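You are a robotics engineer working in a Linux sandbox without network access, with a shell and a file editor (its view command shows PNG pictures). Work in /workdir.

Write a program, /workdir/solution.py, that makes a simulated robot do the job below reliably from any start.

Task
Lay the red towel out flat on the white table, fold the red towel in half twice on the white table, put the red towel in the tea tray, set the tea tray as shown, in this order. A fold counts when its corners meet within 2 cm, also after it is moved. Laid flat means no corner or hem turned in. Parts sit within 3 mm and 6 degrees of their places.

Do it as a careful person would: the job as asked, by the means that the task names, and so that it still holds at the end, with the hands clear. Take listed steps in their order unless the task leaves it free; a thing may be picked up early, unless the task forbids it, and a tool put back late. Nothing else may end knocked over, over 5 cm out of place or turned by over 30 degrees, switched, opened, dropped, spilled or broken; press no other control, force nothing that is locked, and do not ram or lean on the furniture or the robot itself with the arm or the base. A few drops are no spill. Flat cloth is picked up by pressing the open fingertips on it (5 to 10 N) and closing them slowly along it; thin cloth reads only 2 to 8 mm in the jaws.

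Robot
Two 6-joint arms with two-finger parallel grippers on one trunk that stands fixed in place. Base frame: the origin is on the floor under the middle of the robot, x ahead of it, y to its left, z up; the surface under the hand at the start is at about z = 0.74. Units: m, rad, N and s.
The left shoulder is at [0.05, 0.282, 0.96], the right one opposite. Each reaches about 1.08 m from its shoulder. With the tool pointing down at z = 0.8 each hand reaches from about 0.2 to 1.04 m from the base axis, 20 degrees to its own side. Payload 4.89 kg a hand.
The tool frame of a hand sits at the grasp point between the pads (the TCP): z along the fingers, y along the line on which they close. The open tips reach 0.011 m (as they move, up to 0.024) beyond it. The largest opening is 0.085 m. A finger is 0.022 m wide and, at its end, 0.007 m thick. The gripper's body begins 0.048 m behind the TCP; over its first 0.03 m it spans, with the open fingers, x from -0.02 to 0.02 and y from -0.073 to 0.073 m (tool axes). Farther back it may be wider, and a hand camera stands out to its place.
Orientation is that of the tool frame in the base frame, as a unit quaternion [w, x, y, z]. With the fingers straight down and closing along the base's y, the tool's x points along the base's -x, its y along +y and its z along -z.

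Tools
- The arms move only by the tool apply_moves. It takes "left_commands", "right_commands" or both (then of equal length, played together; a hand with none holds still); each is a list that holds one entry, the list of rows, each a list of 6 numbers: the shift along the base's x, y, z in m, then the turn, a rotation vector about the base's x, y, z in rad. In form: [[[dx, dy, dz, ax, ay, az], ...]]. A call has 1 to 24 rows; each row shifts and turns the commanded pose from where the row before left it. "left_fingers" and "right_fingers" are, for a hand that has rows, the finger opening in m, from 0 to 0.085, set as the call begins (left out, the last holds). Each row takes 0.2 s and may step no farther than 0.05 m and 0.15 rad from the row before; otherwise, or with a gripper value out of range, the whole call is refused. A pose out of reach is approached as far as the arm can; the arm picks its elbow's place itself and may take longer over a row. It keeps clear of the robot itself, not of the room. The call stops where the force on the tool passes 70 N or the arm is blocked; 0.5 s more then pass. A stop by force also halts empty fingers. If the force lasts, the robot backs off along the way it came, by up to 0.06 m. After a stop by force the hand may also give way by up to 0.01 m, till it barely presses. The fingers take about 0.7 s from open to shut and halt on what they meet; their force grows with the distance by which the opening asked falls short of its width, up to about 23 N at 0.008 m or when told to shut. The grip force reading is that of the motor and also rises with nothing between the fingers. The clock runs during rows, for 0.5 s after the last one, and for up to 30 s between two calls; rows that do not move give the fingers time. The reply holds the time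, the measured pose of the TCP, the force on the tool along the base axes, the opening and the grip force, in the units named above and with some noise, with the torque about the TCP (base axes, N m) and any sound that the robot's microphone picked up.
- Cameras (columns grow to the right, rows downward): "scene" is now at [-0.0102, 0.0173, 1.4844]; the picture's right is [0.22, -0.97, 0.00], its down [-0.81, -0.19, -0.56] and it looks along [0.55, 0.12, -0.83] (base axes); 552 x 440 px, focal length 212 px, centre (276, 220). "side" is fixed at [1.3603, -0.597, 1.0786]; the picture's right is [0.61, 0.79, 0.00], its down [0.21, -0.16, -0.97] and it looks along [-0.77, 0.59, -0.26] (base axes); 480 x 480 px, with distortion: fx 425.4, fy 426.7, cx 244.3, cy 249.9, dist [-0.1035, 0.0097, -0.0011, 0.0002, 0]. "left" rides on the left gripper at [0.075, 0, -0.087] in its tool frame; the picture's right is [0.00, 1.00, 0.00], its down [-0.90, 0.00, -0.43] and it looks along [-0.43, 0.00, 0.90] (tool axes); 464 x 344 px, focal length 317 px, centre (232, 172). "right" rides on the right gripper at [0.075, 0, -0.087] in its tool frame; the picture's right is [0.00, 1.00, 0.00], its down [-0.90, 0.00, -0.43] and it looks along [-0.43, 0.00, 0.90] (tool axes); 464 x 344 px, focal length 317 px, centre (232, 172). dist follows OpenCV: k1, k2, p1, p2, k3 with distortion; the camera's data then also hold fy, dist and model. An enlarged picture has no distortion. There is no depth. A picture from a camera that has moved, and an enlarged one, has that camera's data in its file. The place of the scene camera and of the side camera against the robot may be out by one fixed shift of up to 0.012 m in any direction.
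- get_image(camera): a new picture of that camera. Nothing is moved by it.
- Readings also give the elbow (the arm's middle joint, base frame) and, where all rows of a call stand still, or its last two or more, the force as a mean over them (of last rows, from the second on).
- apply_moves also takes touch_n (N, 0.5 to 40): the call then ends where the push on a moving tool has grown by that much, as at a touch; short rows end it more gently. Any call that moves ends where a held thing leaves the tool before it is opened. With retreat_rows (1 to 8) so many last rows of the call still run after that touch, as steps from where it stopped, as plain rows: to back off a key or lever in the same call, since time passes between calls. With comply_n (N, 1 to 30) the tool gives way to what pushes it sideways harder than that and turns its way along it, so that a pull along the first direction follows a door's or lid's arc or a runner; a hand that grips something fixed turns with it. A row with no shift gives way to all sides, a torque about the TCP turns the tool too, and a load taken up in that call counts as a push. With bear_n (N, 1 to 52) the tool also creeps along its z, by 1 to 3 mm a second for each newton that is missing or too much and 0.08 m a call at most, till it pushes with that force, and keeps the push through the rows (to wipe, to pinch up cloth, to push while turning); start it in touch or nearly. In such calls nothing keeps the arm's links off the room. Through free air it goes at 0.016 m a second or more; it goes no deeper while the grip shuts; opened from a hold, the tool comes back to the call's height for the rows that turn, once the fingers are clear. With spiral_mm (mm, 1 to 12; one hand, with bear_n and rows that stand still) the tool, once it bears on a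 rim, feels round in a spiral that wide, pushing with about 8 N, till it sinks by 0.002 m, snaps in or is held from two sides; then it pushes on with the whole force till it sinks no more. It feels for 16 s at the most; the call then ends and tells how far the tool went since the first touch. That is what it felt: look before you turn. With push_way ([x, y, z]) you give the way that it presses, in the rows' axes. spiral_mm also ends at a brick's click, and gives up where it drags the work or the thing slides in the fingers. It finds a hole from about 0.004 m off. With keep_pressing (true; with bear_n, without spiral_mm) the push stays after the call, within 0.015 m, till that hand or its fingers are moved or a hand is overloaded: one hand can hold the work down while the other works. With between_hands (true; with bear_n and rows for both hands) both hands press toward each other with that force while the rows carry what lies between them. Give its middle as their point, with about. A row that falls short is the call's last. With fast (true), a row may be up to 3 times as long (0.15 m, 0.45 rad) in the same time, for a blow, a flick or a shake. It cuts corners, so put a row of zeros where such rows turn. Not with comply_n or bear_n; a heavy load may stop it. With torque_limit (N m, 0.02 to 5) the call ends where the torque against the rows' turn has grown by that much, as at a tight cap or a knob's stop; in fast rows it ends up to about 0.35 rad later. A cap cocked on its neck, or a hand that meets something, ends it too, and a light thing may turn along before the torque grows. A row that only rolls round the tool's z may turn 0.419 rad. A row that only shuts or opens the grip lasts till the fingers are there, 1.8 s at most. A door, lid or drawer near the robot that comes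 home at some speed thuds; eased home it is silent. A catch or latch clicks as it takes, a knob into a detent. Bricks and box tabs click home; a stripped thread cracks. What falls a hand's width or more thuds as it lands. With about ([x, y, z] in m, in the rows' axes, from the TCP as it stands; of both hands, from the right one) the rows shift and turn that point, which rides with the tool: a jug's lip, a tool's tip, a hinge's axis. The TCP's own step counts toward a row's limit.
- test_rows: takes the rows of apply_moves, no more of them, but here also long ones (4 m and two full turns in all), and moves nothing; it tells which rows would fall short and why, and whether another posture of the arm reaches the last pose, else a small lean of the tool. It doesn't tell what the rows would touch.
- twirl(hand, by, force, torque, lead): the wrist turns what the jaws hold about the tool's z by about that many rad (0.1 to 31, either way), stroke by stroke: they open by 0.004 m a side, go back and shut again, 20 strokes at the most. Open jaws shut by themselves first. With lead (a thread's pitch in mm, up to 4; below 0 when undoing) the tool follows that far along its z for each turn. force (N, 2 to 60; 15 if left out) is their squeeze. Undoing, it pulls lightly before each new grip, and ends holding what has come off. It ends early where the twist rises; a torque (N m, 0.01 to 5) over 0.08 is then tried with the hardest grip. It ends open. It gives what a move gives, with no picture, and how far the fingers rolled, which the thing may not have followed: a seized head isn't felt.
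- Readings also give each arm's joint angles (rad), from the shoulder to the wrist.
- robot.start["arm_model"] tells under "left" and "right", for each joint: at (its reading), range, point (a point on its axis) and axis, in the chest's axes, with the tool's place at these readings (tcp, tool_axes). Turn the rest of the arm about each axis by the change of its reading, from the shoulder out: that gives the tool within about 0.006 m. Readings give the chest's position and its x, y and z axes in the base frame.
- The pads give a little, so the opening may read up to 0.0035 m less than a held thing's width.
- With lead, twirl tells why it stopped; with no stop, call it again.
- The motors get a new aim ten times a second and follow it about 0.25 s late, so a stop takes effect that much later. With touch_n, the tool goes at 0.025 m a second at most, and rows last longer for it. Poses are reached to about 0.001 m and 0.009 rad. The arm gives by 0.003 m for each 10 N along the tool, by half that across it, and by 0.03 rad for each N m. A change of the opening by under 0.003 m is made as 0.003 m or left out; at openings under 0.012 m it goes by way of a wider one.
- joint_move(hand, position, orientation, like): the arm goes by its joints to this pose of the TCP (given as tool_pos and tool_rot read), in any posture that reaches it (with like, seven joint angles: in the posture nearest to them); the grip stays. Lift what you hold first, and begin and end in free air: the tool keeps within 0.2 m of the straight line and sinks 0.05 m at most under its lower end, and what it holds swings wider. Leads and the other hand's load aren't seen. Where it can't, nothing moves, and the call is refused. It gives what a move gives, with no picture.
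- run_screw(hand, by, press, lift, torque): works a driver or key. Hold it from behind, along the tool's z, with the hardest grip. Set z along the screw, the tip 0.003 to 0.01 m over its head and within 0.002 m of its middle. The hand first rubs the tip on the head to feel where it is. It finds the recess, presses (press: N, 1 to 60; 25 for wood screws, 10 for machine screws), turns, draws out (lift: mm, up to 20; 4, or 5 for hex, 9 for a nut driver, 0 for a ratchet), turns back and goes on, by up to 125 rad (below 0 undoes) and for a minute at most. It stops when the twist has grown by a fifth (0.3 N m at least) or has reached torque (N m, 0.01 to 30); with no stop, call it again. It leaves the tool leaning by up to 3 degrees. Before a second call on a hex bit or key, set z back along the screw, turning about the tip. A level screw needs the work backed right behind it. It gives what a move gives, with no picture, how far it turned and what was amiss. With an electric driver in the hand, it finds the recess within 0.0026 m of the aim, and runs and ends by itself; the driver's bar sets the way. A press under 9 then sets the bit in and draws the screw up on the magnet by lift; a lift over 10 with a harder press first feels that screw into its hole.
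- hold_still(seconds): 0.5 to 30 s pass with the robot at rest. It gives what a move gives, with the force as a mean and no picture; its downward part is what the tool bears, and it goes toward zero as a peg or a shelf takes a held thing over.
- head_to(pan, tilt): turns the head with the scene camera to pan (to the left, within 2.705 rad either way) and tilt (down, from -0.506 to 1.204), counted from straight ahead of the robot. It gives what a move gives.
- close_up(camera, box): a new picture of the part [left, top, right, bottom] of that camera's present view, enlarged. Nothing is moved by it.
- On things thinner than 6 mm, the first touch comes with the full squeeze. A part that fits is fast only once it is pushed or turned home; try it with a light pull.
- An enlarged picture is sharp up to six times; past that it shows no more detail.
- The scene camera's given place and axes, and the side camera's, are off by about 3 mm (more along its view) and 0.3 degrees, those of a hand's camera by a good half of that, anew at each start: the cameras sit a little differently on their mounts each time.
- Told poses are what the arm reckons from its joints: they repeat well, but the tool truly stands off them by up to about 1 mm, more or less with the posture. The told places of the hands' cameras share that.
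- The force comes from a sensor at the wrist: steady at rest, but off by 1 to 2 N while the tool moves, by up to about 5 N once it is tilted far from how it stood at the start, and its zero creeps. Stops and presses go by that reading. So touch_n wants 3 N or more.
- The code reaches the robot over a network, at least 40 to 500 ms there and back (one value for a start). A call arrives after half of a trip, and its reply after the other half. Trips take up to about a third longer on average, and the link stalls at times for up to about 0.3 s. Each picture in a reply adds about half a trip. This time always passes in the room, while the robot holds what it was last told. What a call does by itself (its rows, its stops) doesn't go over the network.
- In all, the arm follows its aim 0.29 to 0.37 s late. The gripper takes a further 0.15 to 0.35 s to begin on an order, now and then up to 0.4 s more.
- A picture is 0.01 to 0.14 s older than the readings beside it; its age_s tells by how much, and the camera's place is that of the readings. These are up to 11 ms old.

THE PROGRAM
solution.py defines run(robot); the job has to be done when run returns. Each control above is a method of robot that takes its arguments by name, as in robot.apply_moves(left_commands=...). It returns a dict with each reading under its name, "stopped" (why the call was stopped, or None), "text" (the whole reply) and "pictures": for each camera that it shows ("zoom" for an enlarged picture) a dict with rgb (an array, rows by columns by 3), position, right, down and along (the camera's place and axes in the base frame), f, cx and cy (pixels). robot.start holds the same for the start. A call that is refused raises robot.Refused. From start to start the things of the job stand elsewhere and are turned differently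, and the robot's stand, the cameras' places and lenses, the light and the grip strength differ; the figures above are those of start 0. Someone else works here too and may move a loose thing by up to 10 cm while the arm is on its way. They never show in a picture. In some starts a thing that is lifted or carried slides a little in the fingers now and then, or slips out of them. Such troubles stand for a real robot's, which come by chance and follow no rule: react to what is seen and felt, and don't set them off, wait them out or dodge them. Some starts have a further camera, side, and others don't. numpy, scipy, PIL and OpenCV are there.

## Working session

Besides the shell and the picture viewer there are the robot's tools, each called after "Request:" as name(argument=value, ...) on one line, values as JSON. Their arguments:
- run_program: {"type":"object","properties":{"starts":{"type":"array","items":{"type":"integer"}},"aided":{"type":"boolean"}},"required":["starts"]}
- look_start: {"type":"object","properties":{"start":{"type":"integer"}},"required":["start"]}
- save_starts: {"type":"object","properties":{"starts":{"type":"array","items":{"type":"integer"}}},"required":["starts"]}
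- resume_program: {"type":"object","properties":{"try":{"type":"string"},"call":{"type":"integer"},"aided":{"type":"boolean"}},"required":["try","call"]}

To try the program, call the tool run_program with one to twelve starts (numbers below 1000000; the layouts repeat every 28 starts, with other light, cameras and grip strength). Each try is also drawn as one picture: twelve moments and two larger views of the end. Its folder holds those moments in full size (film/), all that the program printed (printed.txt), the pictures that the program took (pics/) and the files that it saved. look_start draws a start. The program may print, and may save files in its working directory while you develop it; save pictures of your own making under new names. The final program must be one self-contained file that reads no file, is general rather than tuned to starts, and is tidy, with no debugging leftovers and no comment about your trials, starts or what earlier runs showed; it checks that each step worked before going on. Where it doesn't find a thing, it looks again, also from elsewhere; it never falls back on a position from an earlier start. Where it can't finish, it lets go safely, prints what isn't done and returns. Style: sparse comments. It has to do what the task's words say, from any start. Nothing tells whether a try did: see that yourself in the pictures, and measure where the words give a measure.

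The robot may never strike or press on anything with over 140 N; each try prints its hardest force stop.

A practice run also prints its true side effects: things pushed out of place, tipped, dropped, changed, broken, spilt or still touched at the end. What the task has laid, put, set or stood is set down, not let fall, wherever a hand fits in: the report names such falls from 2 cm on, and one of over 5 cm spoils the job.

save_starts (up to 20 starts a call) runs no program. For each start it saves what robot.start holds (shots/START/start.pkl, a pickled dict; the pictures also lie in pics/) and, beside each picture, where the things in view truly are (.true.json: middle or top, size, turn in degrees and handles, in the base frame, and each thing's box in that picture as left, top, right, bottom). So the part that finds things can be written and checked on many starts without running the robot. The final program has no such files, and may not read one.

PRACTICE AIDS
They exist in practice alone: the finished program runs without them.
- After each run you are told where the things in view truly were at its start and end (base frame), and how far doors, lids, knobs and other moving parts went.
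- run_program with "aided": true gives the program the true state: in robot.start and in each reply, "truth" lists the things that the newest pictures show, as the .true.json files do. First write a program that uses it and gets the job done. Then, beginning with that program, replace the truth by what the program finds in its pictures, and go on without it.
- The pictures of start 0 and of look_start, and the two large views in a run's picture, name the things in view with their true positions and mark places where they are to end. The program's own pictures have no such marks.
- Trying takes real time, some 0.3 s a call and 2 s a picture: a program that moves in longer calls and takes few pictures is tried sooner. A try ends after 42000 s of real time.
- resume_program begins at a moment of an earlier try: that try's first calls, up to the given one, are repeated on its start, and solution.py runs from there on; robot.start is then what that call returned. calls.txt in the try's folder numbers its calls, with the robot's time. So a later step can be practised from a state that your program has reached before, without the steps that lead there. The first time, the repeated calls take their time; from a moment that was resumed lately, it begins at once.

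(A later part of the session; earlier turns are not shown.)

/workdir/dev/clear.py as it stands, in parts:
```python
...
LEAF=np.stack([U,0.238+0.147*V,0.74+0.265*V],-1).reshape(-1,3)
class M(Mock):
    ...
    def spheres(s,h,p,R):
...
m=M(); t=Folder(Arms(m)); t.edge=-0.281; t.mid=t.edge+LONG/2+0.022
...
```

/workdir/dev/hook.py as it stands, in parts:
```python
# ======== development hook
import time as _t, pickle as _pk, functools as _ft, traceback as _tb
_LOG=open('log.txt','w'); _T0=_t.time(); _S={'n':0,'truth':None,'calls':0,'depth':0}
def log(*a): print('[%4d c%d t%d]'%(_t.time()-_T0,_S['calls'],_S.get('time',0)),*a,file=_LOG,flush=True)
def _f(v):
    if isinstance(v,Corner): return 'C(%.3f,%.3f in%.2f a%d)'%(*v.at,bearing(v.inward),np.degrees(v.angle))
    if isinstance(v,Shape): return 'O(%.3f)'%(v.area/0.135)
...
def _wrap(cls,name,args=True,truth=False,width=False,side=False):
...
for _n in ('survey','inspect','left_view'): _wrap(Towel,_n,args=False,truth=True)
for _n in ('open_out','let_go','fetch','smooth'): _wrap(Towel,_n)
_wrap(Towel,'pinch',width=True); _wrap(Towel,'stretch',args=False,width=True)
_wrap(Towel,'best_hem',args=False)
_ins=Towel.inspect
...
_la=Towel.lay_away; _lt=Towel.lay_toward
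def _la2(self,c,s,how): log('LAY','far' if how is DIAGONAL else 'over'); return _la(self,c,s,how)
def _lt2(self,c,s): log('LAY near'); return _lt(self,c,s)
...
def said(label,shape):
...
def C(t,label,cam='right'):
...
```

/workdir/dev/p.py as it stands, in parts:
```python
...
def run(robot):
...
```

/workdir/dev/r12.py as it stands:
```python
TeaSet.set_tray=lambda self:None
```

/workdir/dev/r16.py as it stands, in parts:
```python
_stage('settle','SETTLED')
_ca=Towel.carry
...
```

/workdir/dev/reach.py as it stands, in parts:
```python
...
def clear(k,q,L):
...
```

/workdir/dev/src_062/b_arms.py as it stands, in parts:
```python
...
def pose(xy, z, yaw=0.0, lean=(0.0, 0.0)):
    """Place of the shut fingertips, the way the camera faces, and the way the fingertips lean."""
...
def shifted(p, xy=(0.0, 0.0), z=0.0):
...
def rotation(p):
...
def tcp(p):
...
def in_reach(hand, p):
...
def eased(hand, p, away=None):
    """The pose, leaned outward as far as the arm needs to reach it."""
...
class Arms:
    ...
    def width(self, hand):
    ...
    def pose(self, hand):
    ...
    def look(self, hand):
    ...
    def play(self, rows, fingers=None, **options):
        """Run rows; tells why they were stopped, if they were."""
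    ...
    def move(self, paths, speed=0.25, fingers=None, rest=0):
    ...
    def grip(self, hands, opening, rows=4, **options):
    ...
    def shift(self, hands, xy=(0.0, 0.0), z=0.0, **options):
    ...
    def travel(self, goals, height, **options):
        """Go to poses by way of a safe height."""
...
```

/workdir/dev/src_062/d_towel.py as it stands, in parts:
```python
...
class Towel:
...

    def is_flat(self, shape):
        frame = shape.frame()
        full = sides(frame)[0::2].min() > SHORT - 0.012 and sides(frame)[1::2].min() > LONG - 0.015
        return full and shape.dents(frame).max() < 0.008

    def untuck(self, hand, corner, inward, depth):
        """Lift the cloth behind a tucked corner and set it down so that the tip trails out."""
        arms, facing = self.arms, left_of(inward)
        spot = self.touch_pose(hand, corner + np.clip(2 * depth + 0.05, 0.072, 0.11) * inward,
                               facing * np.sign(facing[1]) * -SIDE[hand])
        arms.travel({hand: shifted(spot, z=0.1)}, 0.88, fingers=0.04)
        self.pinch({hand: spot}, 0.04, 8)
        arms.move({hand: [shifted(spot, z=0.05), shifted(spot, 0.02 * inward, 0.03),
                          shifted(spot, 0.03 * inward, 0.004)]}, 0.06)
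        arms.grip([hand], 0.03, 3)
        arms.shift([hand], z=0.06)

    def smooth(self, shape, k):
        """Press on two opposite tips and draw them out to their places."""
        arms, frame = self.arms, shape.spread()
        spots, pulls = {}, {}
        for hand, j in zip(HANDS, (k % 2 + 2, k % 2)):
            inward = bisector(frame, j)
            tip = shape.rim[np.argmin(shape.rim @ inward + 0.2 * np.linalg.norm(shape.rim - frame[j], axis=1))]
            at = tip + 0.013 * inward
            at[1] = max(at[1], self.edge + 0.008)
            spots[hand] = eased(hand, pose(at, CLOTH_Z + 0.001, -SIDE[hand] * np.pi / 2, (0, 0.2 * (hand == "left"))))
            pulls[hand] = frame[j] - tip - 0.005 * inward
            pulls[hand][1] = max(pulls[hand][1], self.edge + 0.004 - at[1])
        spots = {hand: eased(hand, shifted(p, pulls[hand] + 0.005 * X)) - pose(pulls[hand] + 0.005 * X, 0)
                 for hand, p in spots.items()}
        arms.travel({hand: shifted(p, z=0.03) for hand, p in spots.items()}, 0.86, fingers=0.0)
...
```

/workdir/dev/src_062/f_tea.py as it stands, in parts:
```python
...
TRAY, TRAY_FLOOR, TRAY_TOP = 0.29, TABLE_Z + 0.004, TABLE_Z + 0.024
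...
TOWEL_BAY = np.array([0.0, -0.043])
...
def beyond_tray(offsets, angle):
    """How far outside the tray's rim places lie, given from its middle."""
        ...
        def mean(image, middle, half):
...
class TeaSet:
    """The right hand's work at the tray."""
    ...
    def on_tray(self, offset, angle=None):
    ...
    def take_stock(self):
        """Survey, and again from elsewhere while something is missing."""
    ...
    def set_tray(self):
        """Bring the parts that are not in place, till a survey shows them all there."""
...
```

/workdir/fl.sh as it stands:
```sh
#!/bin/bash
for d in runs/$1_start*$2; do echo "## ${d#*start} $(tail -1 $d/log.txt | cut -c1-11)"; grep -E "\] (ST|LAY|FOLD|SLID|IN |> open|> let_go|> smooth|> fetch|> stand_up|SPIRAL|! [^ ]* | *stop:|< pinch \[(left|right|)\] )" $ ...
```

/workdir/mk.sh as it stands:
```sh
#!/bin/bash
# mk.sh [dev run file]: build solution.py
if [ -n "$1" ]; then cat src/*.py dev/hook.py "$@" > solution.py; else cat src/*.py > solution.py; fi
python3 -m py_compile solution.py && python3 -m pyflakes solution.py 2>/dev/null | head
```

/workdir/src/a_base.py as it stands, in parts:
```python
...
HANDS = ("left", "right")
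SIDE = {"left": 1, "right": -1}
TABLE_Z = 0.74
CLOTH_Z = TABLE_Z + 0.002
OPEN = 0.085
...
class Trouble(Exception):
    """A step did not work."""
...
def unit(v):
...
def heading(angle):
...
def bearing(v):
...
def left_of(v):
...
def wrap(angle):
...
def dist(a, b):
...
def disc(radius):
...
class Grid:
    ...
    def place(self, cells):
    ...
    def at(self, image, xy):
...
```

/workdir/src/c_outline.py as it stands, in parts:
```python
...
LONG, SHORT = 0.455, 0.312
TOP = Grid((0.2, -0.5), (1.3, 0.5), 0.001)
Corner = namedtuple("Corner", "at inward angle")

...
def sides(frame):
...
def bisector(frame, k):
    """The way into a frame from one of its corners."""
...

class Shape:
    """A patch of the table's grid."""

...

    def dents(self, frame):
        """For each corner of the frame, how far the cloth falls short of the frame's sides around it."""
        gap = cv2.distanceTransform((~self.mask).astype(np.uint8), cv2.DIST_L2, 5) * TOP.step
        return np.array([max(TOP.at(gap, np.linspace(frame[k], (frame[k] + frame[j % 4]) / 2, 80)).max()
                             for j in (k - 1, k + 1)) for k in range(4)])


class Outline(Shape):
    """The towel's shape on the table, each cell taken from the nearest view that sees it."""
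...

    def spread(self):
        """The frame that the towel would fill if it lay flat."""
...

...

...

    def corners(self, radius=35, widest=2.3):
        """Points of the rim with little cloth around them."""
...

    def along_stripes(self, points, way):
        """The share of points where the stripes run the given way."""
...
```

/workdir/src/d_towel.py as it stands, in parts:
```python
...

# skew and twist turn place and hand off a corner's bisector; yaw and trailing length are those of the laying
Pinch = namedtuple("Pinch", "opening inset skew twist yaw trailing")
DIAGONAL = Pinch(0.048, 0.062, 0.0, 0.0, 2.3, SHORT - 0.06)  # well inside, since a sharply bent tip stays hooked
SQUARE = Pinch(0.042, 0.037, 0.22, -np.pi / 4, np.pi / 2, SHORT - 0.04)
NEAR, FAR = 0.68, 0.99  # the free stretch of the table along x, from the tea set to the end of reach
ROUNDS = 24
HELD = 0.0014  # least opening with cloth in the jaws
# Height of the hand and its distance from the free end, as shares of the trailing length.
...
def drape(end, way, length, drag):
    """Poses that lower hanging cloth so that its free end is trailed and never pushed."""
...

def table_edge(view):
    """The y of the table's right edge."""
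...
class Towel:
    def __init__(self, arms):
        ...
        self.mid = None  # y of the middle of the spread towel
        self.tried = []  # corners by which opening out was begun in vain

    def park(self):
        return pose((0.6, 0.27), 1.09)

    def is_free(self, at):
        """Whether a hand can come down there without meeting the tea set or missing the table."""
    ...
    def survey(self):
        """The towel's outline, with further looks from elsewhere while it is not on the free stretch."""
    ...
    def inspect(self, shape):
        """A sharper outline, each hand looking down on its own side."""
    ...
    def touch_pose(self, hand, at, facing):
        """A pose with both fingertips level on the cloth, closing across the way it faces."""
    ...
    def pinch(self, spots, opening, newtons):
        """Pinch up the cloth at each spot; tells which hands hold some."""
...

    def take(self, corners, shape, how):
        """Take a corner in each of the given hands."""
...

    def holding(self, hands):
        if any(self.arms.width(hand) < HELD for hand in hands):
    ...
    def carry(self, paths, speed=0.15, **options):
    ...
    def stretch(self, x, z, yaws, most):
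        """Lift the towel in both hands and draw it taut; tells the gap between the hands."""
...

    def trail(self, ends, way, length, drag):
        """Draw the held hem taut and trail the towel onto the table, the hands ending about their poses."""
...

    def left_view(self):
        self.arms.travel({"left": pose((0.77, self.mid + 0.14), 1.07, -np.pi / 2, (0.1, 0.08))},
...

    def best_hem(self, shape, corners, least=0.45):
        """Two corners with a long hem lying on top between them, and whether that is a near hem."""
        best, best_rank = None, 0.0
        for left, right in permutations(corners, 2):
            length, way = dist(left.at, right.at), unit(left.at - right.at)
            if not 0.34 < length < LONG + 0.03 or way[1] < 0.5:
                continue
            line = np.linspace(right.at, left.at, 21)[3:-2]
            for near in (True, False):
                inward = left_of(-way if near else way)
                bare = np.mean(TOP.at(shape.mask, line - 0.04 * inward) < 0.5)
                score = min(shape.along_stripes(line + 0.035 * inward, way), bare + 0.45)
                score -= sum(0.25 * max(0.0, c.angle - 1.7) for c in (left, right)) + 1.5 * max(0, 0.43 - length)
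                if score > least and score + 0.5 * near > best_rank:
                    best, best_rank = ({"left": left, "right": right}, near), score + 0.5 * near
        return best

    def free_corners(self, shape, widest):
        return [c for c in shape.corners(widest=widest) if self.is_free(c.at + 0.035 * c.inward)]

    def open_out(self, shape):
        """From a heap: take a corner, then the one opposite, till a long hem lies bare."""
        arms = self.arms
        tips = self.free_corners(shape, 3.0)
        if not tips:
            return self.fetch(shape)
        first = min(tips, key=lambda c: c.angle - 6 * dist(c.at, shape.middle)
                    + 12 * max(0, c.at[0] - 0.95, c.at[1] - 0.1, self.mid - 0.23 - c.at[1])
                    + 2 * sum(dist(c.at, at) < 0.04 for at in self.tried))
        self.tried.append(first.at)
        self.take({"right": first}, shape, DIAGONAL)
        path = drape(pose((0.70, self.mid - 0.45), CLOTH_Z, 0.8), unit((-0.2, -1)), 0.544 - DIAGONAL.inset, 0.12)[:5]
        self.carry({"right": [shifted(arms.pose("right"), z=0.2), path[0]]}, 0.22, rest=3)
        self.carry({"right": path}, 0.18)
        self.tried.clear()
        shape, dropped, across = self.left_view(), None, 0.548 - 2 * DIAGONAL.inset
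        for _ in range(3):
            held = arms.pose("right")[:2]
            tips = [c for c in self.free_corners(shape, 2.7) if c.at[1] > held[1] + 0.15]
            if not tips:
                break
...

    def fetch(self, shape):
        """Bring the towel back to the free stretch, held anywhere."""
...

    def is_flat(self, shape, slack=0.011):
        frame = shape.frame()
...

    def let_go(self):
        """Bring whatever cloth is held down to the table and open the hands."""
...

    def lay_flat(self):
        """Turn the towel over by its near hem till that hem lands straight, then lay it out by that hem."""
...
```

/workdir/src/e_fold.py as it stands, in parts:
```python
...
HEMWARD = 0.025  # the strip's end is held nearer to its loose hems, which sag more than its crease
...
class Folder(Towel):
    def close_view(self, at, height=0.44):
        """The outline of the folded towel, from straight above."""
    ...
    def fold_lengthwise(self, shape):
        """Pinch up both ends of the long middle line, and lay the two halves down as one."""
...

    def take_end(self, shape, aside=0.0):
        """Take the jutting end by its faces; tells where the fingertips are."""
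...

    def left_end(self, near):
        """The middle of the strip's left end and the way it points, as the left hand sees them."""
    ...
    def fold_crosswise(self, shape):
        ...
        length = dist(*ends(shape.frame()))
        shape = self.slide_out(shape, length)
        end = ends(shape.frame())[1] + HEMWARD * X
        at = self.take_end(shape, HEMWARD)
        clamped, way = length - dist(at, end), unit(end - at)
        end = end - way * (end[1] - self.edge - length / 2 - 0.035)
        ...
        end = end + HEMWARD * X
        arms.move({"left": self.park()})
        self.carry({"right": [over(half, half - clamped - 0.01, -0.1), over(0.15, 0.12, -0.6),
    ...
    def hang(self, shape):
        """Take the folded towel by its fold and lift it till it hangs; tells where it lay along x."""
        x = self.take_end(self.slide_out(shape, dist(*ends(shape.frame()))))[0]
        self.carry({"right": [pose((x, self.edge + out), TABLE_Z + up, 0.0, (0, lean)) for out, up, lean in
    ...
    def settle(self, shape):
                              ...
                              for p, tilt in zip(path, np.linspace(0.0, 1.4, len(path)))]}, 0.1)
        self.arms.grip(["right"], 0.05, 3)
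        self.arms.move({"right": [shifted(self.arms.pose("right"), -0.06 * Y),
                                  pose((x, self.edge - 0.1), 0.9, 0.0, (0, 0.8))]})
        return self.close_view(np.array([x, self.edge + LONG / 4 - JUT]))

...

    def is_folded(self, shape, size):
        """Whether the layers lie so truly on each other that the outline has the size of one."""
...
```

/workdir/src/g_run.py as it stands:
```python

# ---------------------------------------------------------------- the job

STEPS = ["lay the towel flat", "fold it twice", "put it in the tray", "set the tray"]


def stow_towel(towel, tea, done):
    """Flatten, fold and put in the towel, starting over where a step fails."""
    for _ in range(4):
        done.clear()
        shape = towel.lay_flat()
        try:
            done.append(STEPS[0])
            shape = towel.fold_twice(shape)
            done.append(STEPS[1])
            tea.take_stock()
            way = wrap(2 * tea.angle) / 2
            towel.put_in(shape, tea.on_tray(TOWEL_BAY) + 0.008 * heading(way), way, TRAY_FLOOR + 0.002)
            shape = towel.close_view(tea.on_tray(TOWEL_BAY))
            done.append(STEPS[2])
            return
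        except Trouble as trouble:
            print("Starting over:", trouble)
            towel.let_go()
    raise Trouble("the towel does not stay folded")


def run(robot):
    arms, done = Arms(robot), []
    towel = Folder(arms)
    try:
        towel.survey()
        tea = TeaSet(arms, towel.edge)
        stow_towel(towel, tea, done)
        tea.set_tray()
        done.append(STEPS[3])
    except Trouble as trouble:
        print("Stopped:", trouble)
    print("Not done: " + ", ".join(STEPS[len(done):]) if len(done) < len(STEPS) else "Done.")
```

View /workdir/v/m1.png

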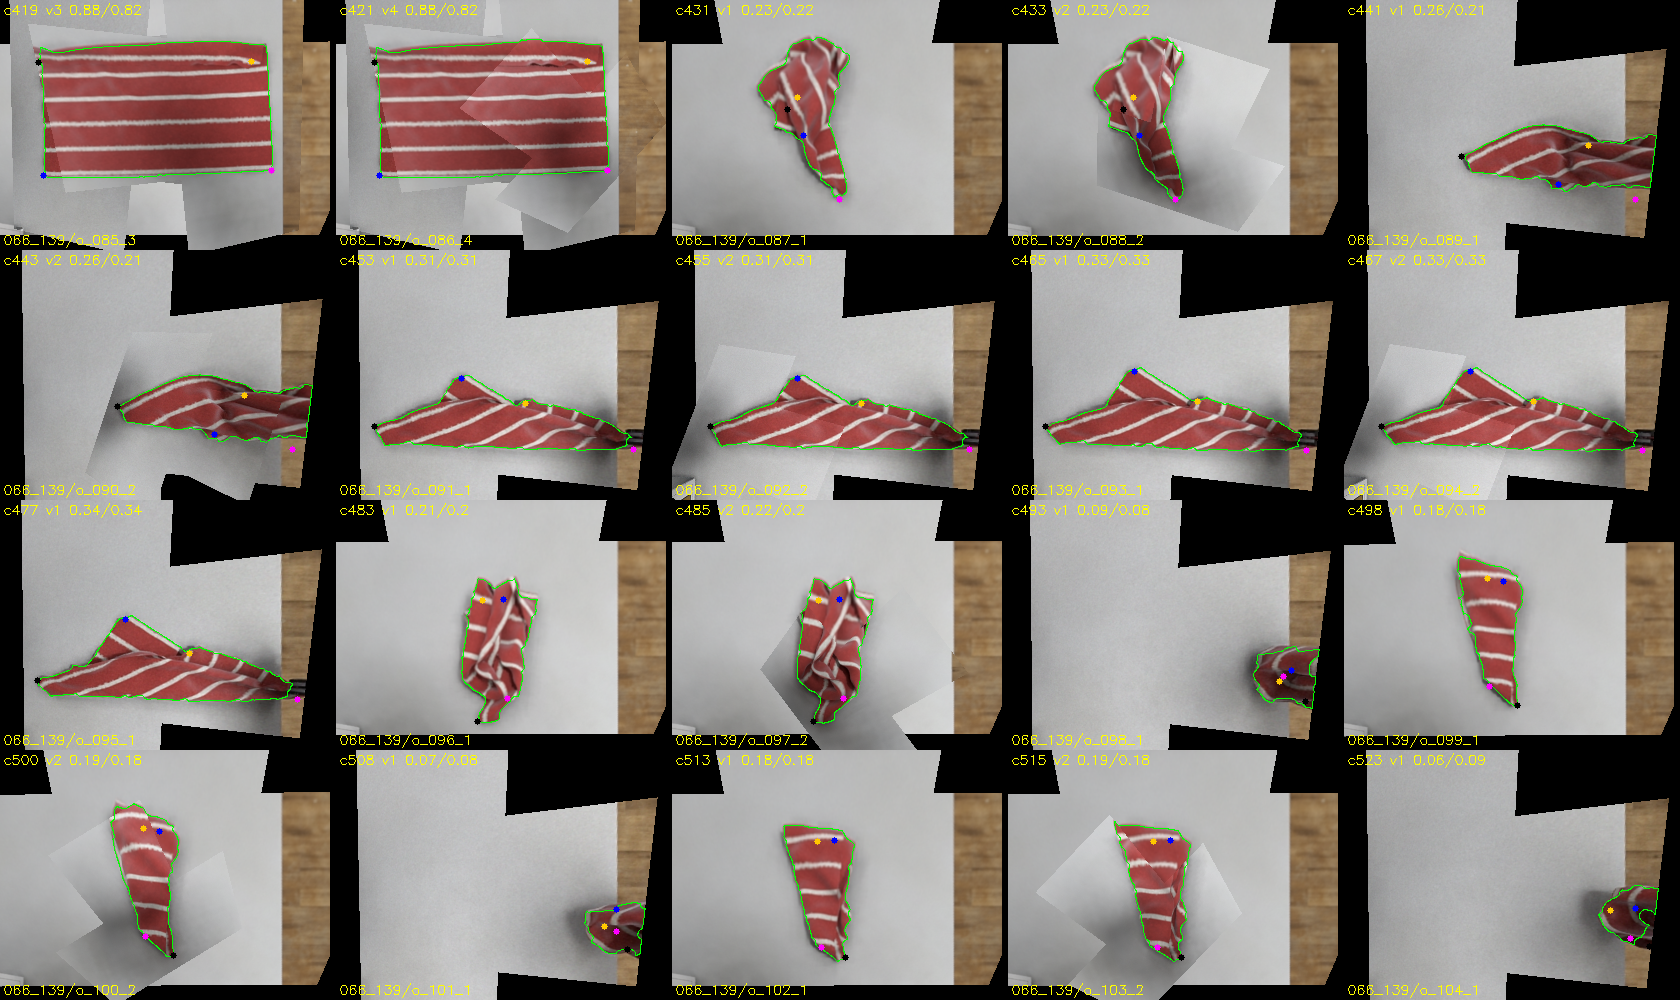

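```bash
cd /workdir; cat dev/clear.py; cp -r src dev/src_074
```

```text
import sys,inspect
sys.path.insert(0,'/workdir/dev')
from kin import Kin
exec(open('/workdir/dev/mock.py').read().split("if __name__")[0])
U,V=np.meshgrid(np.linspace(0.23,0.68,46),np.linspace(0,1,32))
LEAF=np.stack([U,0.238+0.147*V,0.74+0.265*V],-1).reshape(-1,3)
class M(Mock):
    def __init__(s,*a):
        super().__init__(*a); s.k={h:Kin(s.start['arm_model'][h],np.array([0,0,0.96])) for h in s.p}; s.q={h:None for h in s.p}; s.rep={}
    def spheres(s,h,p,R):
        q,ok=s.k[h].ik(p,R,s.q[h]); s.q[h]=q; _,_,P,A=s.k[h].fk(q)
        out=unit(P[4]-P[5]); S=[]
        for t in np.linspace(0,1,8): S.append((P[3]+t*(P[4]-P[3]),0.05,'fore'))
        for t in np.linspace(-0.02,0.13,5): S.append((P[4]-t*out,0.052,'w1'))
        for t in np.linspace(-0.2,1,4): S.append((P[5]+t*(p-0.242*R[:,2]-P[5]),0.05,'w2'))
        for t in np.linspace(0.09,0.26,5): S.append((p-t*R[:,2],0.048,'w3'))
        S.append((p+R@[0.075,0,-0.087],0.03,'cam'))
        for y in(-0.05,0.05): S.append((p+R@[0,y,-0.05],0.028,'grip'))
        return S
    def apply_moves(s,**a):
        fn=[f.function+':%d'%f.lineno for f in inspect.stack() if f.filename.endswith('solution.py') and f.function not in('call','_c','play','move','w','carry','travel','shift','grip','_cy2','<module>')][0]
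        for h in s.p:
            p,R=s.p[h].copy(),s.R[h]
            for r in a.get(h+'_commands',[[]])[0]:
                p=p+r[:3]; R=Rot.from_rotvec(r[3:])*R
                d,n=min((np.linalg.norm(LEAF-c,axis=1).min()-rad,n) for c,rad,n in s.spheres(h,p,R.as_matrix()))
                if d<s.rep.get(fn,(0.05,))[0]: s.rep[fn]=(round(d,3),h,n,p.round(3))
        return super().apply_moves(**a)
os.makedirs('/tmp/mock',exist_ok=True); os.chdir('/tmp/mock')
g=runpy.run_path('/workdir/solution.py'); globals().update(g)
m=M(); t=Folder(Arms(m)); t.edge=-0.281; t.mid=t.edge+LONG/2+0.022
exec(sys.argv[1])
for k,v in m.rep.items(): print(k,v)
```

```bash
cd /workdir; ./mk.sh; cat > /tmp/map.py <<'EOF'
for fac in (-1.57,-2.2,-0.9):
    print('facing',fac)
    for x in (1.08,1.04,1.0,0.96,0.9,0.8,0.7):
        row=[]
        for y in (0.25,0.2,0.16,0.12,0.05,-0.05,-0.15):
            try: p=t.touch_pose('left',np.array([x,y]),heading(fac))
            except Trouble: row.append('    --    '); continue
            m.q['left']=None
            d=min(np.linalg.norm(LEAF-c,axis=1).min()-rad for c,rad,n in m.spheres('left',tcp(p),rotation(p)))
            tilt=abs(rotation(p)[2,1])
            row.append('%4d/%.2f%s'%(min(d,0.2)*1000,tilt,' ' if in_reach('left',p) else '!'))
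        print(x,' '.join(row))
EOF
python3 dev/clear.py "$(cat /tmp/map.py)"
```

```text
facing -1.57
1.08  -43/0.78!  -42/0.77!  -34/0.77!   19/0.80!  -45/0.83!  -20/0.82!   32/0.82!
1.04   -9/0.49     4/0.61     2/0.77!   18/0.73    24/0.76   -15/0.82!    4/0.82!
1.0    3/0.31    21/0.39    30/0.42    34/0.43    38/0.46    54/0.82!   16/0.82!
0.96   18/0.00    24/0.00    41/0.00    39/0.00    43/0.27    47/0.00    65/0.80!
0.9   38/0.00    46/0.00    48/0.00    50/0.00    44/0.00    34/0.00    88/0.00 
0.8   42/0.00    57/0.00    71/0.00    73/0.00   108/0.00   125/0.00   116/0.00 
0.7   18/0.00    41/0.00    55/0.00    57/0.00    92/0.00   173/0.00   177/0.00 
facing -2.2
1.08  -43/0.38   -42/0.44!  -37/0.44!  -20/0.50!  -47/0.61!  -16/0.66!   31/0.66!
1.04  -11/0.16     3/0.22    13/0.30    18/0.38    25/0.56    65/0.66!   88/0.66!
1.0    0/0.00    19/0.07    27/0.14    33/0.00    40/0.00    54/0.66!  101/0.66!
0.96   18/0.00    43/0.00    29/0.00    41/0.00    64/0.00    78/0.42    58/0.65!
0.9   20/0.00    44/0.00    54/0.00    54/0.00    62/0.00   108/0.00   120/0.46 
0.8  -11/0.00    16/0.00    35/0.00    55/0.00   108/0.00   125/0.00   109/0.00 
0.7  -12/0.00    15/0.00    30/0.00    42/0.00    92/0.00   173/0.00   177/0.00 
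facing -0.9
1.08  -44/0.80   -42/0.86!  -15/0.86!   19/0.80!  -11/0.71!   28/0.64!   30/0.64!
1.04  -13/0.58     4/0.66    13/0.71    19/0.66    24/0.57    23/0.64!   48/0.64!
1.0    2/0.44    15/0.48    26/0.49    29/0.43    33/0.00    54/0.64!   83/0.64!
0.96    8/0.29    26/0.39    28/0.32    31/0.23    32/0.00    37/0.00    60/0.63!
0.9   42/0.00    29/0.00    31/0.00    42/0.00    51/0.00    72/0.00    85/0.00 
0.8   43/0.00    57/0.00    66/0.00    66/0.00   108/0.00   125/0.00   126/0.00 
0.7   11/0.00    36/0.00    42/0.00    45/0.00    92/0.00   173/0.00   177/0.00 
```

```bash
cd /workdir; python3 - <<'EOF'
s=open('src/c_outline.py').read()
s=s.replace('''Corner = namedtuple("Corner", "at inward angle")''','''# side: 1 or -1 as the long hem runs to the right or to the left of the way inward, 0 where that is not known
Corner = namedtuple("Corner", "at inward angle side", defaults=[0])''')
a=s.index("    def spread(self):"); b=s.index("    def corners(self")
s=s[:a]+s[b:]
a=s.index("    def along_stripes(")
s=s[:a]+'''    def contrast(self, points, way):
        """How strongly the colour changes around points, going the given way."""
        inner = cv2.erode(self.mask.astype(np.uint8), disc(4))
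        slope = sum(part * ndimage.gaussian_filter(self.red, 1.5, order=order)
                    for part, order in zip(way, ((1, 0), (0, 1))))
        return TOP.at(cv2.blur((inner * slope) ** 2, (41, 41)), points)

    def along_stripes(self, points, way):
        """The share of points where the stripes run the given way."""
        ahead, aside = self.contrast(points, way), self.contrast(points, left_of(way))
        return float(np.mean((aside > 3.5 * ahead) & (TOP.at(self.mask, points) > 0.5)))

    def with_side(self, corner):
        """The corner with its long hem, along which the stripes run."""
        spot = [corner.at + 0.035 * corner.inward]
        return corner._replace(side=min((1, -1), key=lambda side: self.contrast(spot, hem_way(corner, side))[0]))
'''
s=s.replace('''class Shape:''','''def hem_way(corner, side):
    return heading(bearing(corner.inward) - side * np.pi / 4)


class Shape:''')
open('src/c_outline.py','w').write(s)

s=open('src/d_towel.py').read()
a=s.index("# skew and twist"); b=s.index("NEAR, FAR =")
s=s[:a]+'''Pinch = namedtuple("Pinch", "opening inset")
ALONG_HEM = Pinch(0.042, 0.037)
ALONG_DIAGONAL = Pinch(0.048, 0.062)  # well inside, since a sharply bent tip keeps its crease
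TRAILING = SHORT - 0.04  # cloth that hangs from a held hem
'''+s[b:]
s=s.replace("self.tried = []  # corners by which opening out was begun in vain","self.shunned = []  # places by which opening out was begun in vain")
a=s.index("    def take(self"); b=s.index("    def holding(")
s=s[:a]+'''    def take(self, corners, shape):
        """Take a corner in each of the given hands."""
        corners = dict(corners)
        opening, inset = ALONG_HEM if any(c.side for c in corners.values()) else ALONG_DIAGONAL

        def spots():
            return {hand: self.touch_pose(hand, c.at + inset * heading(bearing(c.inward) + 0.22 * c.side),
                                          hem_way(c, c.side)) for hand, c in corners.items()}

        for _ in range(3):
            self.arms.travel({hand: shifted(p, z=0.12) for hand, p in spots().items()},
                             0.88, fingers=OPEN, rest=1)
            for hand, expected in corners.items():
                close = Outline(shape.views + [self.arms.look(hand)])
                near = [c._replace(side=expected.side) for c in close.corners(widest=3.0)
                        if dist(c.at, expected.at) < 0.05]
                if not near:
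                    raise Trouble("a corner is not where it was")
                corners[hand] = min(near, key=lambda c: c.angle + 20 * dist(c.at, expected.at))
            for hand in self.pinch(spots(), opening, 8):
                del corners[hand]
            if not corners:
                return
            self.arms.grip(corners, opening, 2)
            opening, inset = opening + 0.006, inset + 0.004
        raise Trouble("a corner could not be pinched")

'''+s[b:]
a=s.index("    def trail(self"); b=s.index("    def left_view(")
s=s[:a]+'''    def trail(self, end, z, leans, way, drag):
        """Draw the held hem taut and trail the towel onto the table, the hem's middle ending at a place."""
        yaws = {hand: -SIDE[hand] * np.pi / 2 for hand in HANDS}
        gap = self.stretch(np.clip(end[0] - way * (TRAILING + drag), NEAR + 0.06, 0.88), CLOTH_Z + SHORT + 0.01,
                           yaws, LONG - 0.03)
        paths = {hand: drape(pose(end + SIDE[hand] * gap / 2 * Y, z, yaws[hand], lean), way * X, TRAILING, drag)
                 for hand, lean in zip(HANDS, leans)}
        self.carry({hand: path[0] for hand, path in paths.items()}, rest=3)
        self.carry(paths, 0.13)

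    def lay_away(self, corners, shape):
        """Take a hem and carry it away, so that the opposite hem lands near and straight."""
        self.take(corners, shape)
        self.trail((FAR, self.mid + 0.012), CLOTH_Z + 0.008, ((0.5, 0.4), (0.35, 0)), 1, FAR - NEAR + 0.015 - TRAILING)
        self.arms.grip(HANDS, 0.03, 3)
        self.arms.shift(HANDS, 0.02 * X, 0.07)

    def lay_toward(self, corners, shape):
        """Take the straight near hem, trail the towel out beyond it and wipe the pinches flat."""
        arms, opening = self.arms, ALONG_HEM.opening
        pull, back = opening / 2 + 0.015, 0.016
        self.take(corners, shape)
        self.trail((NEAR + 0.03 + pull - back, self.mid), CLOTH_Z + 0.017, ((0, 0.25), (0, 0)), -1, 0.08)
        arms.shift(HANDS, back * X, -0.014, speed=0.05)
        for part in (0.0, 0.6, 1.0):
            arms.grip(HANDS, part * opening, 3, bear_n=6)
        arms.play({hand: [[-pull / 4, 0.001 * SIDE[hand], 0, 0, 0, 0]] * 4 for hand in HANDS}, bear_n=4)
        arms.shift(HANDS, z=0.07)

'''+s[b:]
a=s.index("    def best_hem("); b=s.index("    def fetch(")
s=s[:a]+'''    def best_hem(self, shape, corners, least=0.45):
        """Two corners with a long hem lying on top between them, the nearer hem if there are two."""
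        best, best_rank = None, -np.inf
        for left, right in permutations(corners, 2):
            length, way = dist(left.at, right.at), unit(left.at - right.at)
            if not 0.34 < length < LONG + 0.03 or way[1] < 0.5 or not within_left_reach(left):
                continue
            line = np.linspace(right.at, left.at, 21)[3:-2]
            for side in (1, -1):
                inward = -side * left_of(way)
                bare = np.mean(TOP.at(shape.mask, line - 0.04 * inward) < 0.5)
                score = min(shape.along_stripes(line + 0.035 * inward, way), bare + 0.45)
                score -= sum(0.25 * max(0.0, c.angle - 1.7) for c in (left, right)) + 1.5 * max(0, 0.43 - length)
                if score > least and score + 0.25 * side > best_rank:
                    best_rank = score + 0.25 * side
                    best = {"left": left._replace(side=side), "right": right._replace(side=-side)}
        return best

    def free_corners(self, shape, widest):
        return [c for c in shape.corners(widest=widest) if self.is_free(c.at + 0.035 * c.inward)]

    def draw_out(self, end, length, yaw, steps=None):
        """Let the towel hang from the right hand and trail it toward the table's edge."""
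        path = drape(pose(end, CLOTH_Z + 0.01, yaw), unit((-0.2, -1)), length, 0.12)[:steps]
        self.arms.travel({"left": self.park()}, 0.9, fingers=OPEN)
        self.carry({"right": [shifted(self.arms.pose("right"), z=0.2), path[0]]}, 0.22, rest=3)
        self.carry({"right": path}, 0.18)

    def lay_diagonal(self, way, twist):
        """Draw two opposite corners apart and lay them down, the two loose ones trailing."""
        most = np.hypot(LONG, SHORT) - ALONG_HEM.inset - ALONG_DIAGONAL.inset
        yaws = {"left": -np.pi / 2, "right": np.pi / 2 + twist}
        gap = self.stretch(0.82 - 0.06 * way, CLOTH_Z + 0.28, yaws, most)
        end = np.array([0.85 + 0.12 * way, self.mid + 0.185])
        ends = {"left": pose(end, CLOTH_Z + 0.01, yaws["left"], (0.3, 0.35) if way > 0 else (0, 0.2)),
                "right": pose(end - gap * Y, CLOTH_Z + 0.02, yaws["right"])}
        self.carry({hand: drape(p, way * X, 0.24, 0.035) for hand, p in ends.items()})
        self.arms.grip(["left"], 0.05, 3)
        return end, gap > most - 0.012

    def open_out(self, shape):
        """From a heap: take a corner, then the one opposite, till a long hem lies bare."""
        arms = self.arms
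        tips = self.free_corners(shape, 3.0)
        if not tips:
            return self.fetch(shape)
        first = shape.with_side(min(tips, key=lambda c: c.angle - 6 * dist(c.at, shape.middle)
                                    + 12 * max(0, c.at[0] - 0.95, c.at[1] - 0.15, self.mid - 0.23 - c.at[1])
                                    + 3 * sum(dist(c.at, at) < 0.07 for at in self.shunned)))
        self.shunned.append(first.at)
        arms.travel({"left": self.park()}, 0.9, fingers=OPEN)
        self.take({"right": first}, shape)
        twist = -first.side * np.pi / 4
        self.draw_out((0.7, self.mid - 0.45), 0.5, 0.8 + twist, 5)
        self.shunned.clear()
        shape, wrong, way = self.left_view(), None, -1
        for least in (0.2, 0.2, -0.3):
            held = arms.pose("right")[:2]
            tips = [c for c in self.free_corners(shape, 2.7) if c.at[1] > held[1] + 0.15 and within_left_reach(c)]
            if not tips:
                break
            self.take({"left": max(tips, key=lambda c: dist(c.at, held) - 0.04 * c.angle
                                   - 0.1 * (wrong is not None and dist(c.at, wrong) < 0.08))}, shape)
            laid, opposite = self.lay_diagonal(way, twist)
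            wrong, way = (None, -way) if opposite else (laid, -1)
            shape = self.left_view()
            in_hand = Corner(arms.pose("right")[:2] - 0.03 * Y, Y, 0.0)
            hem = self.best_hem(shape, [c for c in self.free_corners(shape, 2.6)
                                        if dist(c.at, in_hand.at) > 0.12] + [in_hand], least if opposite else 0.45)
            if hem:
                if hem["right"].at is in_hand.at:
                    del hem["right"]
                else:
                    arms.grip(["right"], 0.05, 3)
                return self.lay_away(hem, shape)
        self.shunned.append(np.array([0.73, self.edge + 0.04]))
        self.draw_out(self.shunned[-1], 0.33, 0.8 + twist)
        arms.grip(["right"], 0.05, 3)

'''+s[b:]
a=s.index("    def is_flat("); b=s.index("    def let_go(")
s=s[:a]+'''    def is_flat(self, shape):
        frame = shape.frame()
        lack = np.tile([SHORT, LONG], 2) - sides(frame)
        return lack[0::2].max() < 0.011 and lack[1::2].max() < 0.015 and shape.dents(frame).max() < STRAIGHT

    def near_hem_is_straight(self, shape):
        frame = shape.frame()
        return shape.dents(frame)[[0, 3]].max() < STRAIGHT and sides(frame)[3] > LONG - 0.018

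    def hooked(self, shape, among):
        """The corners where just the tip is turned in."""
        frame = shape.frame()
        return [k for k in among if STRAIGHT <= shape.dents(frame)[k] < 0.026
                and shape.dents(frame, 0.045)[k] < STRAIGHT and self.is_free(frame[k] + 0.04 * bisector(frame, k))]

    def iron(self, shape, k):
        """Hold the towel down with one hand and sweep the other's fingertips out over a corner."""
        arms, frame = self.arms, shape.frame()
        holder, wiper = HANDS if k < 2 else HANDS[::-1]
        inward, inset = bisector(frame, k), 2 * shape.dents(frame)[k] + 0.02
        lean = (0.5 * (k == 2), 0.4 * (wiper == "left"))
        spots = {holder: pose(frame.mean(0) + 0.05 * SIDE[holder] * Y, CLOTH_Z + 0.006, -SIDE[holder] * np.pi / 2),
                 wiper: shifted(eased(wiper, pose(frame[k] - 0.012 * inward, CLOTH_Z + 0.006, -SIDE[wiper] * np.pi / 2, lean)),
                                (inset + 0.012) * inward)}
        arms.travel({hand: shifted(p, z=0.03) for hand, p in spots.items()}, 0.86, fingers=0.0)
        arms.move(spots, 0.08)
        arms.grip(HANDS, 0.0, 6, bear_n=5)
        arms.play({wiper: [[0, 0, 0.0022, 0, 0, 0]] + [[*(-inward * (inset + 0.012) / 8), 0, 0, 0, 0]] * 8})
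        arms.shift(HANDS, z=0.07)

'''+s[b:]
a=s.index("    def lay_flat(")
s=s[:a]+'''    def lay_flat(self, folded=False):
        """Turn the towel over by its near hem till that hem lands straight, then lay it out by that hem."""
        patience, laid, hooks = 0 if folded else PATIENCE, None, []
        for _ in range(ROUNDS):
            try:
                shape = self.survey()
                covered = shape.area / (LONG * SHORT)
                if covered > 0.75:
                    shape = self.inspect(shape)
                    if self.is_flat(shape):
                        return shape
                trailed = {"away": (0, 3), "toward": range(4)}.get(laid, ())
                hooks = self.hooked(shape, trailed) if covered > 0.75 and not hooks else []
                for k in hooks:
                    self.iron(shape, k)
                if hooks:
                    continue
                hem = patience > 0 and self.best_hem(shape, self.free_corners(shape, 2.6))
                patience = patience - 1 - 10 * max(0.0, 0.75 - covered) if hem else PATIENCE
                ready = laid == "away" and covered > 0.75 and self.near_hem_is_straight(shape)
                laid = "toward" if hem and ready and hem["left"].side > 0 else "away"
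                if not hem:
                    self.open_out(shape)
                elif laid == "toward":
                    self.lay_toward(hem, shape)
                else:
                    self.lay_away(hem, shape)
            except Trouble as trouble:
                print("Trying again:", trouble)
                patience, laid = patience - 2, None
                self.let_go()
        raise Trouble("the towel does not lie flat")
'''
s=s.replace("ROUNDS = 24\n","ROUNDS, PATIENCE = 30, 8  # in all, and of turning the towel over before it is opened out anew\nSTRAIGHT = 0.008  # most that a flat hem strays from its line\n")
s=s.replace('''def table_edge(''','''def within_left_reach(corner):
    return dist(corner.at + 0.035 * corner.inward, (0.06, 0.42)) < 1.0


def table_edge(''')
open('src/d_towel.py','w').write(s)

s=open('src/c_outline.py').read()
s=s.replace('''    def dents(self, frame):
        """For each corner of the frame, how far the cloth falls short of the frame's sides around it."""''','''    def dents(self, frame, skip=0.0):
        """For each corner of the frame, how far the cloth falls short of the frame's sides around it."""''')
s=s.replace('''        return np.array([max(TOP.at(gap, np.linspace(frame[k], (frame[k] + frame[j % 4]) / 2, 80)).max()
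                             for j in (k - 1, k + 1)) for k in range(4)])''','''        return np.array([max(TOP.at(gap, np.linspace(at + skip * unit(to - at), (at + to) / 2, 80)).max()
                             for to in (frame[k - 1], frame[k - 3])) for k, at in enumerate(frame)])''')
open('src/c_outline.py','w').write(s)

s=open('dev/hook.py').read()
s=s.replace("for _n in ('open_out','let_go','fetch','smooth')","for _n in ('open_out','let_go','fetch','iron','draw_out')")
s=s.replace("""def _la2(self,c,s,how): log('LAY','far' if how is DIAGONAL else 'over'); return _la(self,c,s,how)""","""def _la2(self,c,s): log('LAY','far' if c['left'].side<0 else 'over'); return _la(self,c,s)""")
s=s.replace("'C(%.3f,%.3f in%.2f a%d)'%(*v.at,bearing(v.inward),np.degrees(v.angle))","'C(%.3f,%.3f in%.2f a%d s%d)'%(*v.at,bearing(v.inward),np.degrees(v.angle),v.side)")
s=s.replace("_wrap(Towel,'best_hem',args=False)","_wrap(Towel,'best_hem',args=False); _wrap(Towel,'lay_diagonal')")
open('dev/hook.py','w').write(s)
EOF
sed -i 's/|> smooth|/|> iron|> lay_diag|/' fl.sh; grep -n "optimize" src/*.py dev/hook.py
```

```text
src/a_base.py:7:from scipy import ndimage, optimize, signal
dev/hook.py:80:    _,idx=optimize.linear_sum_assignment(np.linalg.norm(fr[:,None]-c[None,:,:2],axis=2))
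```

```bash
cd /workdir; python3 - <<'EOF'
s=open('src/d_towel.py').read()
s=s.replace('''    def park(self):
        return pose((0.6, 0.27), 1.09)

''','''    def park_left(self):
        if dist(self.arms.pose("left")[:3], PARKED[:3]) > 0.02:
            self.arms.travel({"left": PARKED}, 0.9, fingers=OPEN)

''')
s=s.replace('''self.arms.travel({"left": self.park()}, 0.9, fingers=OPEN)''','self.park_left()').replace('''arms.travel({"left": self.park()}, 0.9, fingers=OPEN)''','self.park_left()')
s=s.replace("self.park()","PARKED")
s=s.replace("HELD = 0.0014","PARKED = pose((0.6, 0.27), 1.09)\nHELD = 0.0014")
open('src/d_towel.py','w').write(s)
s=open('src/a_base.py').read()
s=s.replace("ndimage, optimize, signal","ndimage, signal")
open('src/a_base.py','w').write(s)
s=open('dev/hook.py').read()
s=s.replace("import time as _t,","from scipy import optimize\nimport time as _t,")
open('dev/hook.py','w').write(s)

s=open('src/e_fold.py').read()
s=s.replace('arms.move({"left": self.park()})','self.park_left()').replace("self.park()","PARKED")
a=s.index("    def take_end("); b=s.index("    def left_end(")
s=s[:a]+'''    def back_off(self):
        """Let go of the jutting end and bring the hand up."""
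        here = self.arms.pose("right")
        self.arms.grip(["right"], 0.05, 3)
        self.arms.move({"right": [shifted(here, -0.06 * Y), pose(here[:2] - 0.1 * Y, 0.9, 0.0, (0, 0.8))]})

    def take_end(self, shape, length, aside=0.0):
        """Take the right end by its faces; tells where the fingertips are, and the place across from them."""
        arms = self.arms
        for _ in range(3):
            shape = self.slide_out(shape, length)
            right, left = ends(shape.frame() + aside * X)
            way = unit(left - right)
            at = right + way * (self.edge - 0.003 - right[1]) / way[1]
            yaw = bearing(way) - np.pi / 2
            jaws = pose(at, TABLE_Z + 0.003, yaw, 1.4 * way)
            arms.move({"right": [pose(at - 0.1 * way, 0.9, yaw, 0.8 * way), shifted(jaws, -0.08 * way)]}, fingers=0.07)
            arms.move({"right": jaws}, 0.08)
            arms.grip(["right"], 0.0, 5)
            if arms.width("right") > HELD:
                return at, left
            self.back_off()
            shape = self.close_view(shape.middle)
        raise Trouble("the towel's end could not be taken")

'''+s[b:]
s=s.replace('''        shape = self.slide_out(shape, length)
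        end = ends(shape.frame())[1] + HEMWARD * X
        at = self.take_end(shape, HEMWARD)
''','''        at, end = self.take_end(shape, length, HEMWARD)
''')
s=s.replace("x = self.take_end(self.slide_out(shape, dist(*ends(shape.frame()))))[0]","x = self.take_end(shape, LONG / 2)[0][0]")
s=s.replace('''        self.arms.grip(["right"], 0.05, 3)
        self.arms.move({"right": [shifted(self.arms.pose("right"), -0.06 * Y),
                                  pose((x, self.edge - 0.1), 0.9, 0.0, (0, 0.8))]})
''','''        self.back_off()
''')
a=s.index("    def is_folded(")
s=s[:a]+'''    def is_folded(self, shape, length, slack=0.016):
        """Whether the layers lie so truly on each other that the outline has the size of one."""
        frame = shape.frame()
        more = sides(frame)
        more = np.roll(more, int(more[0] > more[1])) - np.tile((SHORT / 2, length), 2)
        return -0.02 < more.min() and more.max() < slack and shape.dents(frame).max() < slack

    def fold_twice(self, shape):
        shape = self.fold_lengthwise(shape)
        if not self.is_folded(shape, LONG, 0.014):
            raise Trouble("the corners of the first fold do not meet")
        shape = self.fold_crosswise(shape)
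        for _ in range(2):
            if not self.is_folded(shape, LONG / 2, 0.05):
                break
            shape = self.settle(shape)
            if self.is_folded(shape, LONG / 2):
                return shape
        raise Trouble("the corners of the second fold do not meet")
'''
open('src/e_fold.py','w').write(s)

open('src/g_run.py','w').write('''

# ---------------------------------------------------------------- the job

STEPS = ["lay the towel flat", "fold it twice", "put it in the tray", "set the tray"]


def stow_towel(towel, tea, done):
    """Flatten, fold and put in the towel, starting over where a step fails."""
    for attempt in range(5):
        done.clear()
        shape = towel.lay_flat(folded=attempt > 0)
        try:
            done.append(STEPS[0])
            shape = towel.fold_twice(shape)
            done.append(STEPS[1])
            tea.take_stock()
            bay, way = tea.on_tray(TOWEL_BAY), wrap(2 * tea.angle) / 2
            towel.put_in(towel.close_view(shape.middle), bay + 0.008 * heading(way), way, TRAY_FLOOR + 0.002)
            shape = towel.close_view(bay)
            if not towel.is_folded(shape, LONG / 2, 0.02):
                raise Trouble("the towel did not stay folded")
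            if beyond_tray(shape.rim - tea.middle, tea.angle).max() > 0:
                raise Trouble("the towel is not inside the tray")
            done.append(STEPS[2])
            return
        except Trouble as trouble:
            print("Starting over:", trouble)
            towel.let_go()
    raise Trouble("the towel does not stay folded")


def run(robot):
    arms, done = Arms(robot), []
    towel = Folder(arms)
    try:
        towel.survey()
        tea = TeaSet(arms, towel.edge)
        stow_towel(towel, tea, done)
        tea.set_tray()
        done.append(STEPS[3])
    except Trouble as trouble:
        print("Stopped:", trouble)
    print("Not done: " + ", ".join(STEPS[len(done):]) if len(done) < len(STEPS) else "Done.")
''')
EOF
cat > dev/r11.py <<'EOF'
def _stage(name,label):
    f=getattr(Folder,name)
    def w(self,*a,**k):
        try: r=f(self,*a,**k)
        except Trouble as e: log('!',label,e); raise
        if r is not None: said(label,r)
        return r
    setattr(Folder,name,w)
_stage('fold_lengthwise','FOLD1'); _stage('fold_crosswise','FOLD2'); _stage('put_in','PUT'); _stage('settle','SETTLED')
_cv=Folder.close_view
def _cv2(self,at,*a):
    r=_cv(self,at,*a)
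    if at[0]<0.6: said('IN',r)
    return r
Folder.close_view=_cv2
_wrap(Folder,'back_off',args=False)
_c0=Arms.call
CAP=10000
def _cap(self,tool,**a):
    if _S['calls']>=CAP: log('CAP'); raise SystemExit
    return _c0(self,tool,**a)
Arms.call=_cap
_run0=run
def run(robot):
    try: _run0(robot)
    except SystemExit: pass
    log('END')
EOF
sed -i "s/^_stage('settle','SETTLED')//" dev/r16.py; sed -i 's/(ST|LAY|FOLD|SLID|/(ST|LAY|FOLD|SETT|CAP|/' fl.sh
./mk.sh dev/r11.py
python3 dev/clear.py "
sh=t.survey(); sh=t.inspect(sh); print(t.is_flat(sh), t.hooked(sh,range(4)))
for k in range(4): t.iron(sh,k)
h=t.best_hem(sh,t.free_corners(sh,2.6)); print(_f(h)); t.lay_toward(h,sh); t.lay_away(h,sh)
t.open_out(sh)
for w in (-1,1): t.lay_diagonal(w,-0.78); t.left_view()
t.draw_out(np.array([0.73,t.edge+0.04]),0.33,0.0)
p=t.touch_pose('right',np.array([0.8,0.18]),heading(-1.2)); print(_f(p)); t.arms.travel({'right':p},0.88)
"
```

```text
True []
{l:C(0.681,0.186 in-0.85 a95 s1), r:C(0.680,-0.265 in0.82 a94 s-1)}
[0.8, 0.18, 0.742, -1.4, -0.059, 0.345]
_c1:1535 (np.float64(0.036), 'left', 'fore', array([0.944, 0.156, 0.763]))
```

```bash
cd /workdir; echo "CAP=200" > dev/p.py; ./mk.sh dev/r11.py dev/r12.py dev/p.py; python3 dev/mock.py "run(Mock((0.70,0.98,-0.25,0.165)))" | tail -4
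```

```text
[  30 c200 t329] < stretch 0.3634 w 0.0030 0.0030 
[  30 c200 t329] CAP
[  30 c200 t329] END
```

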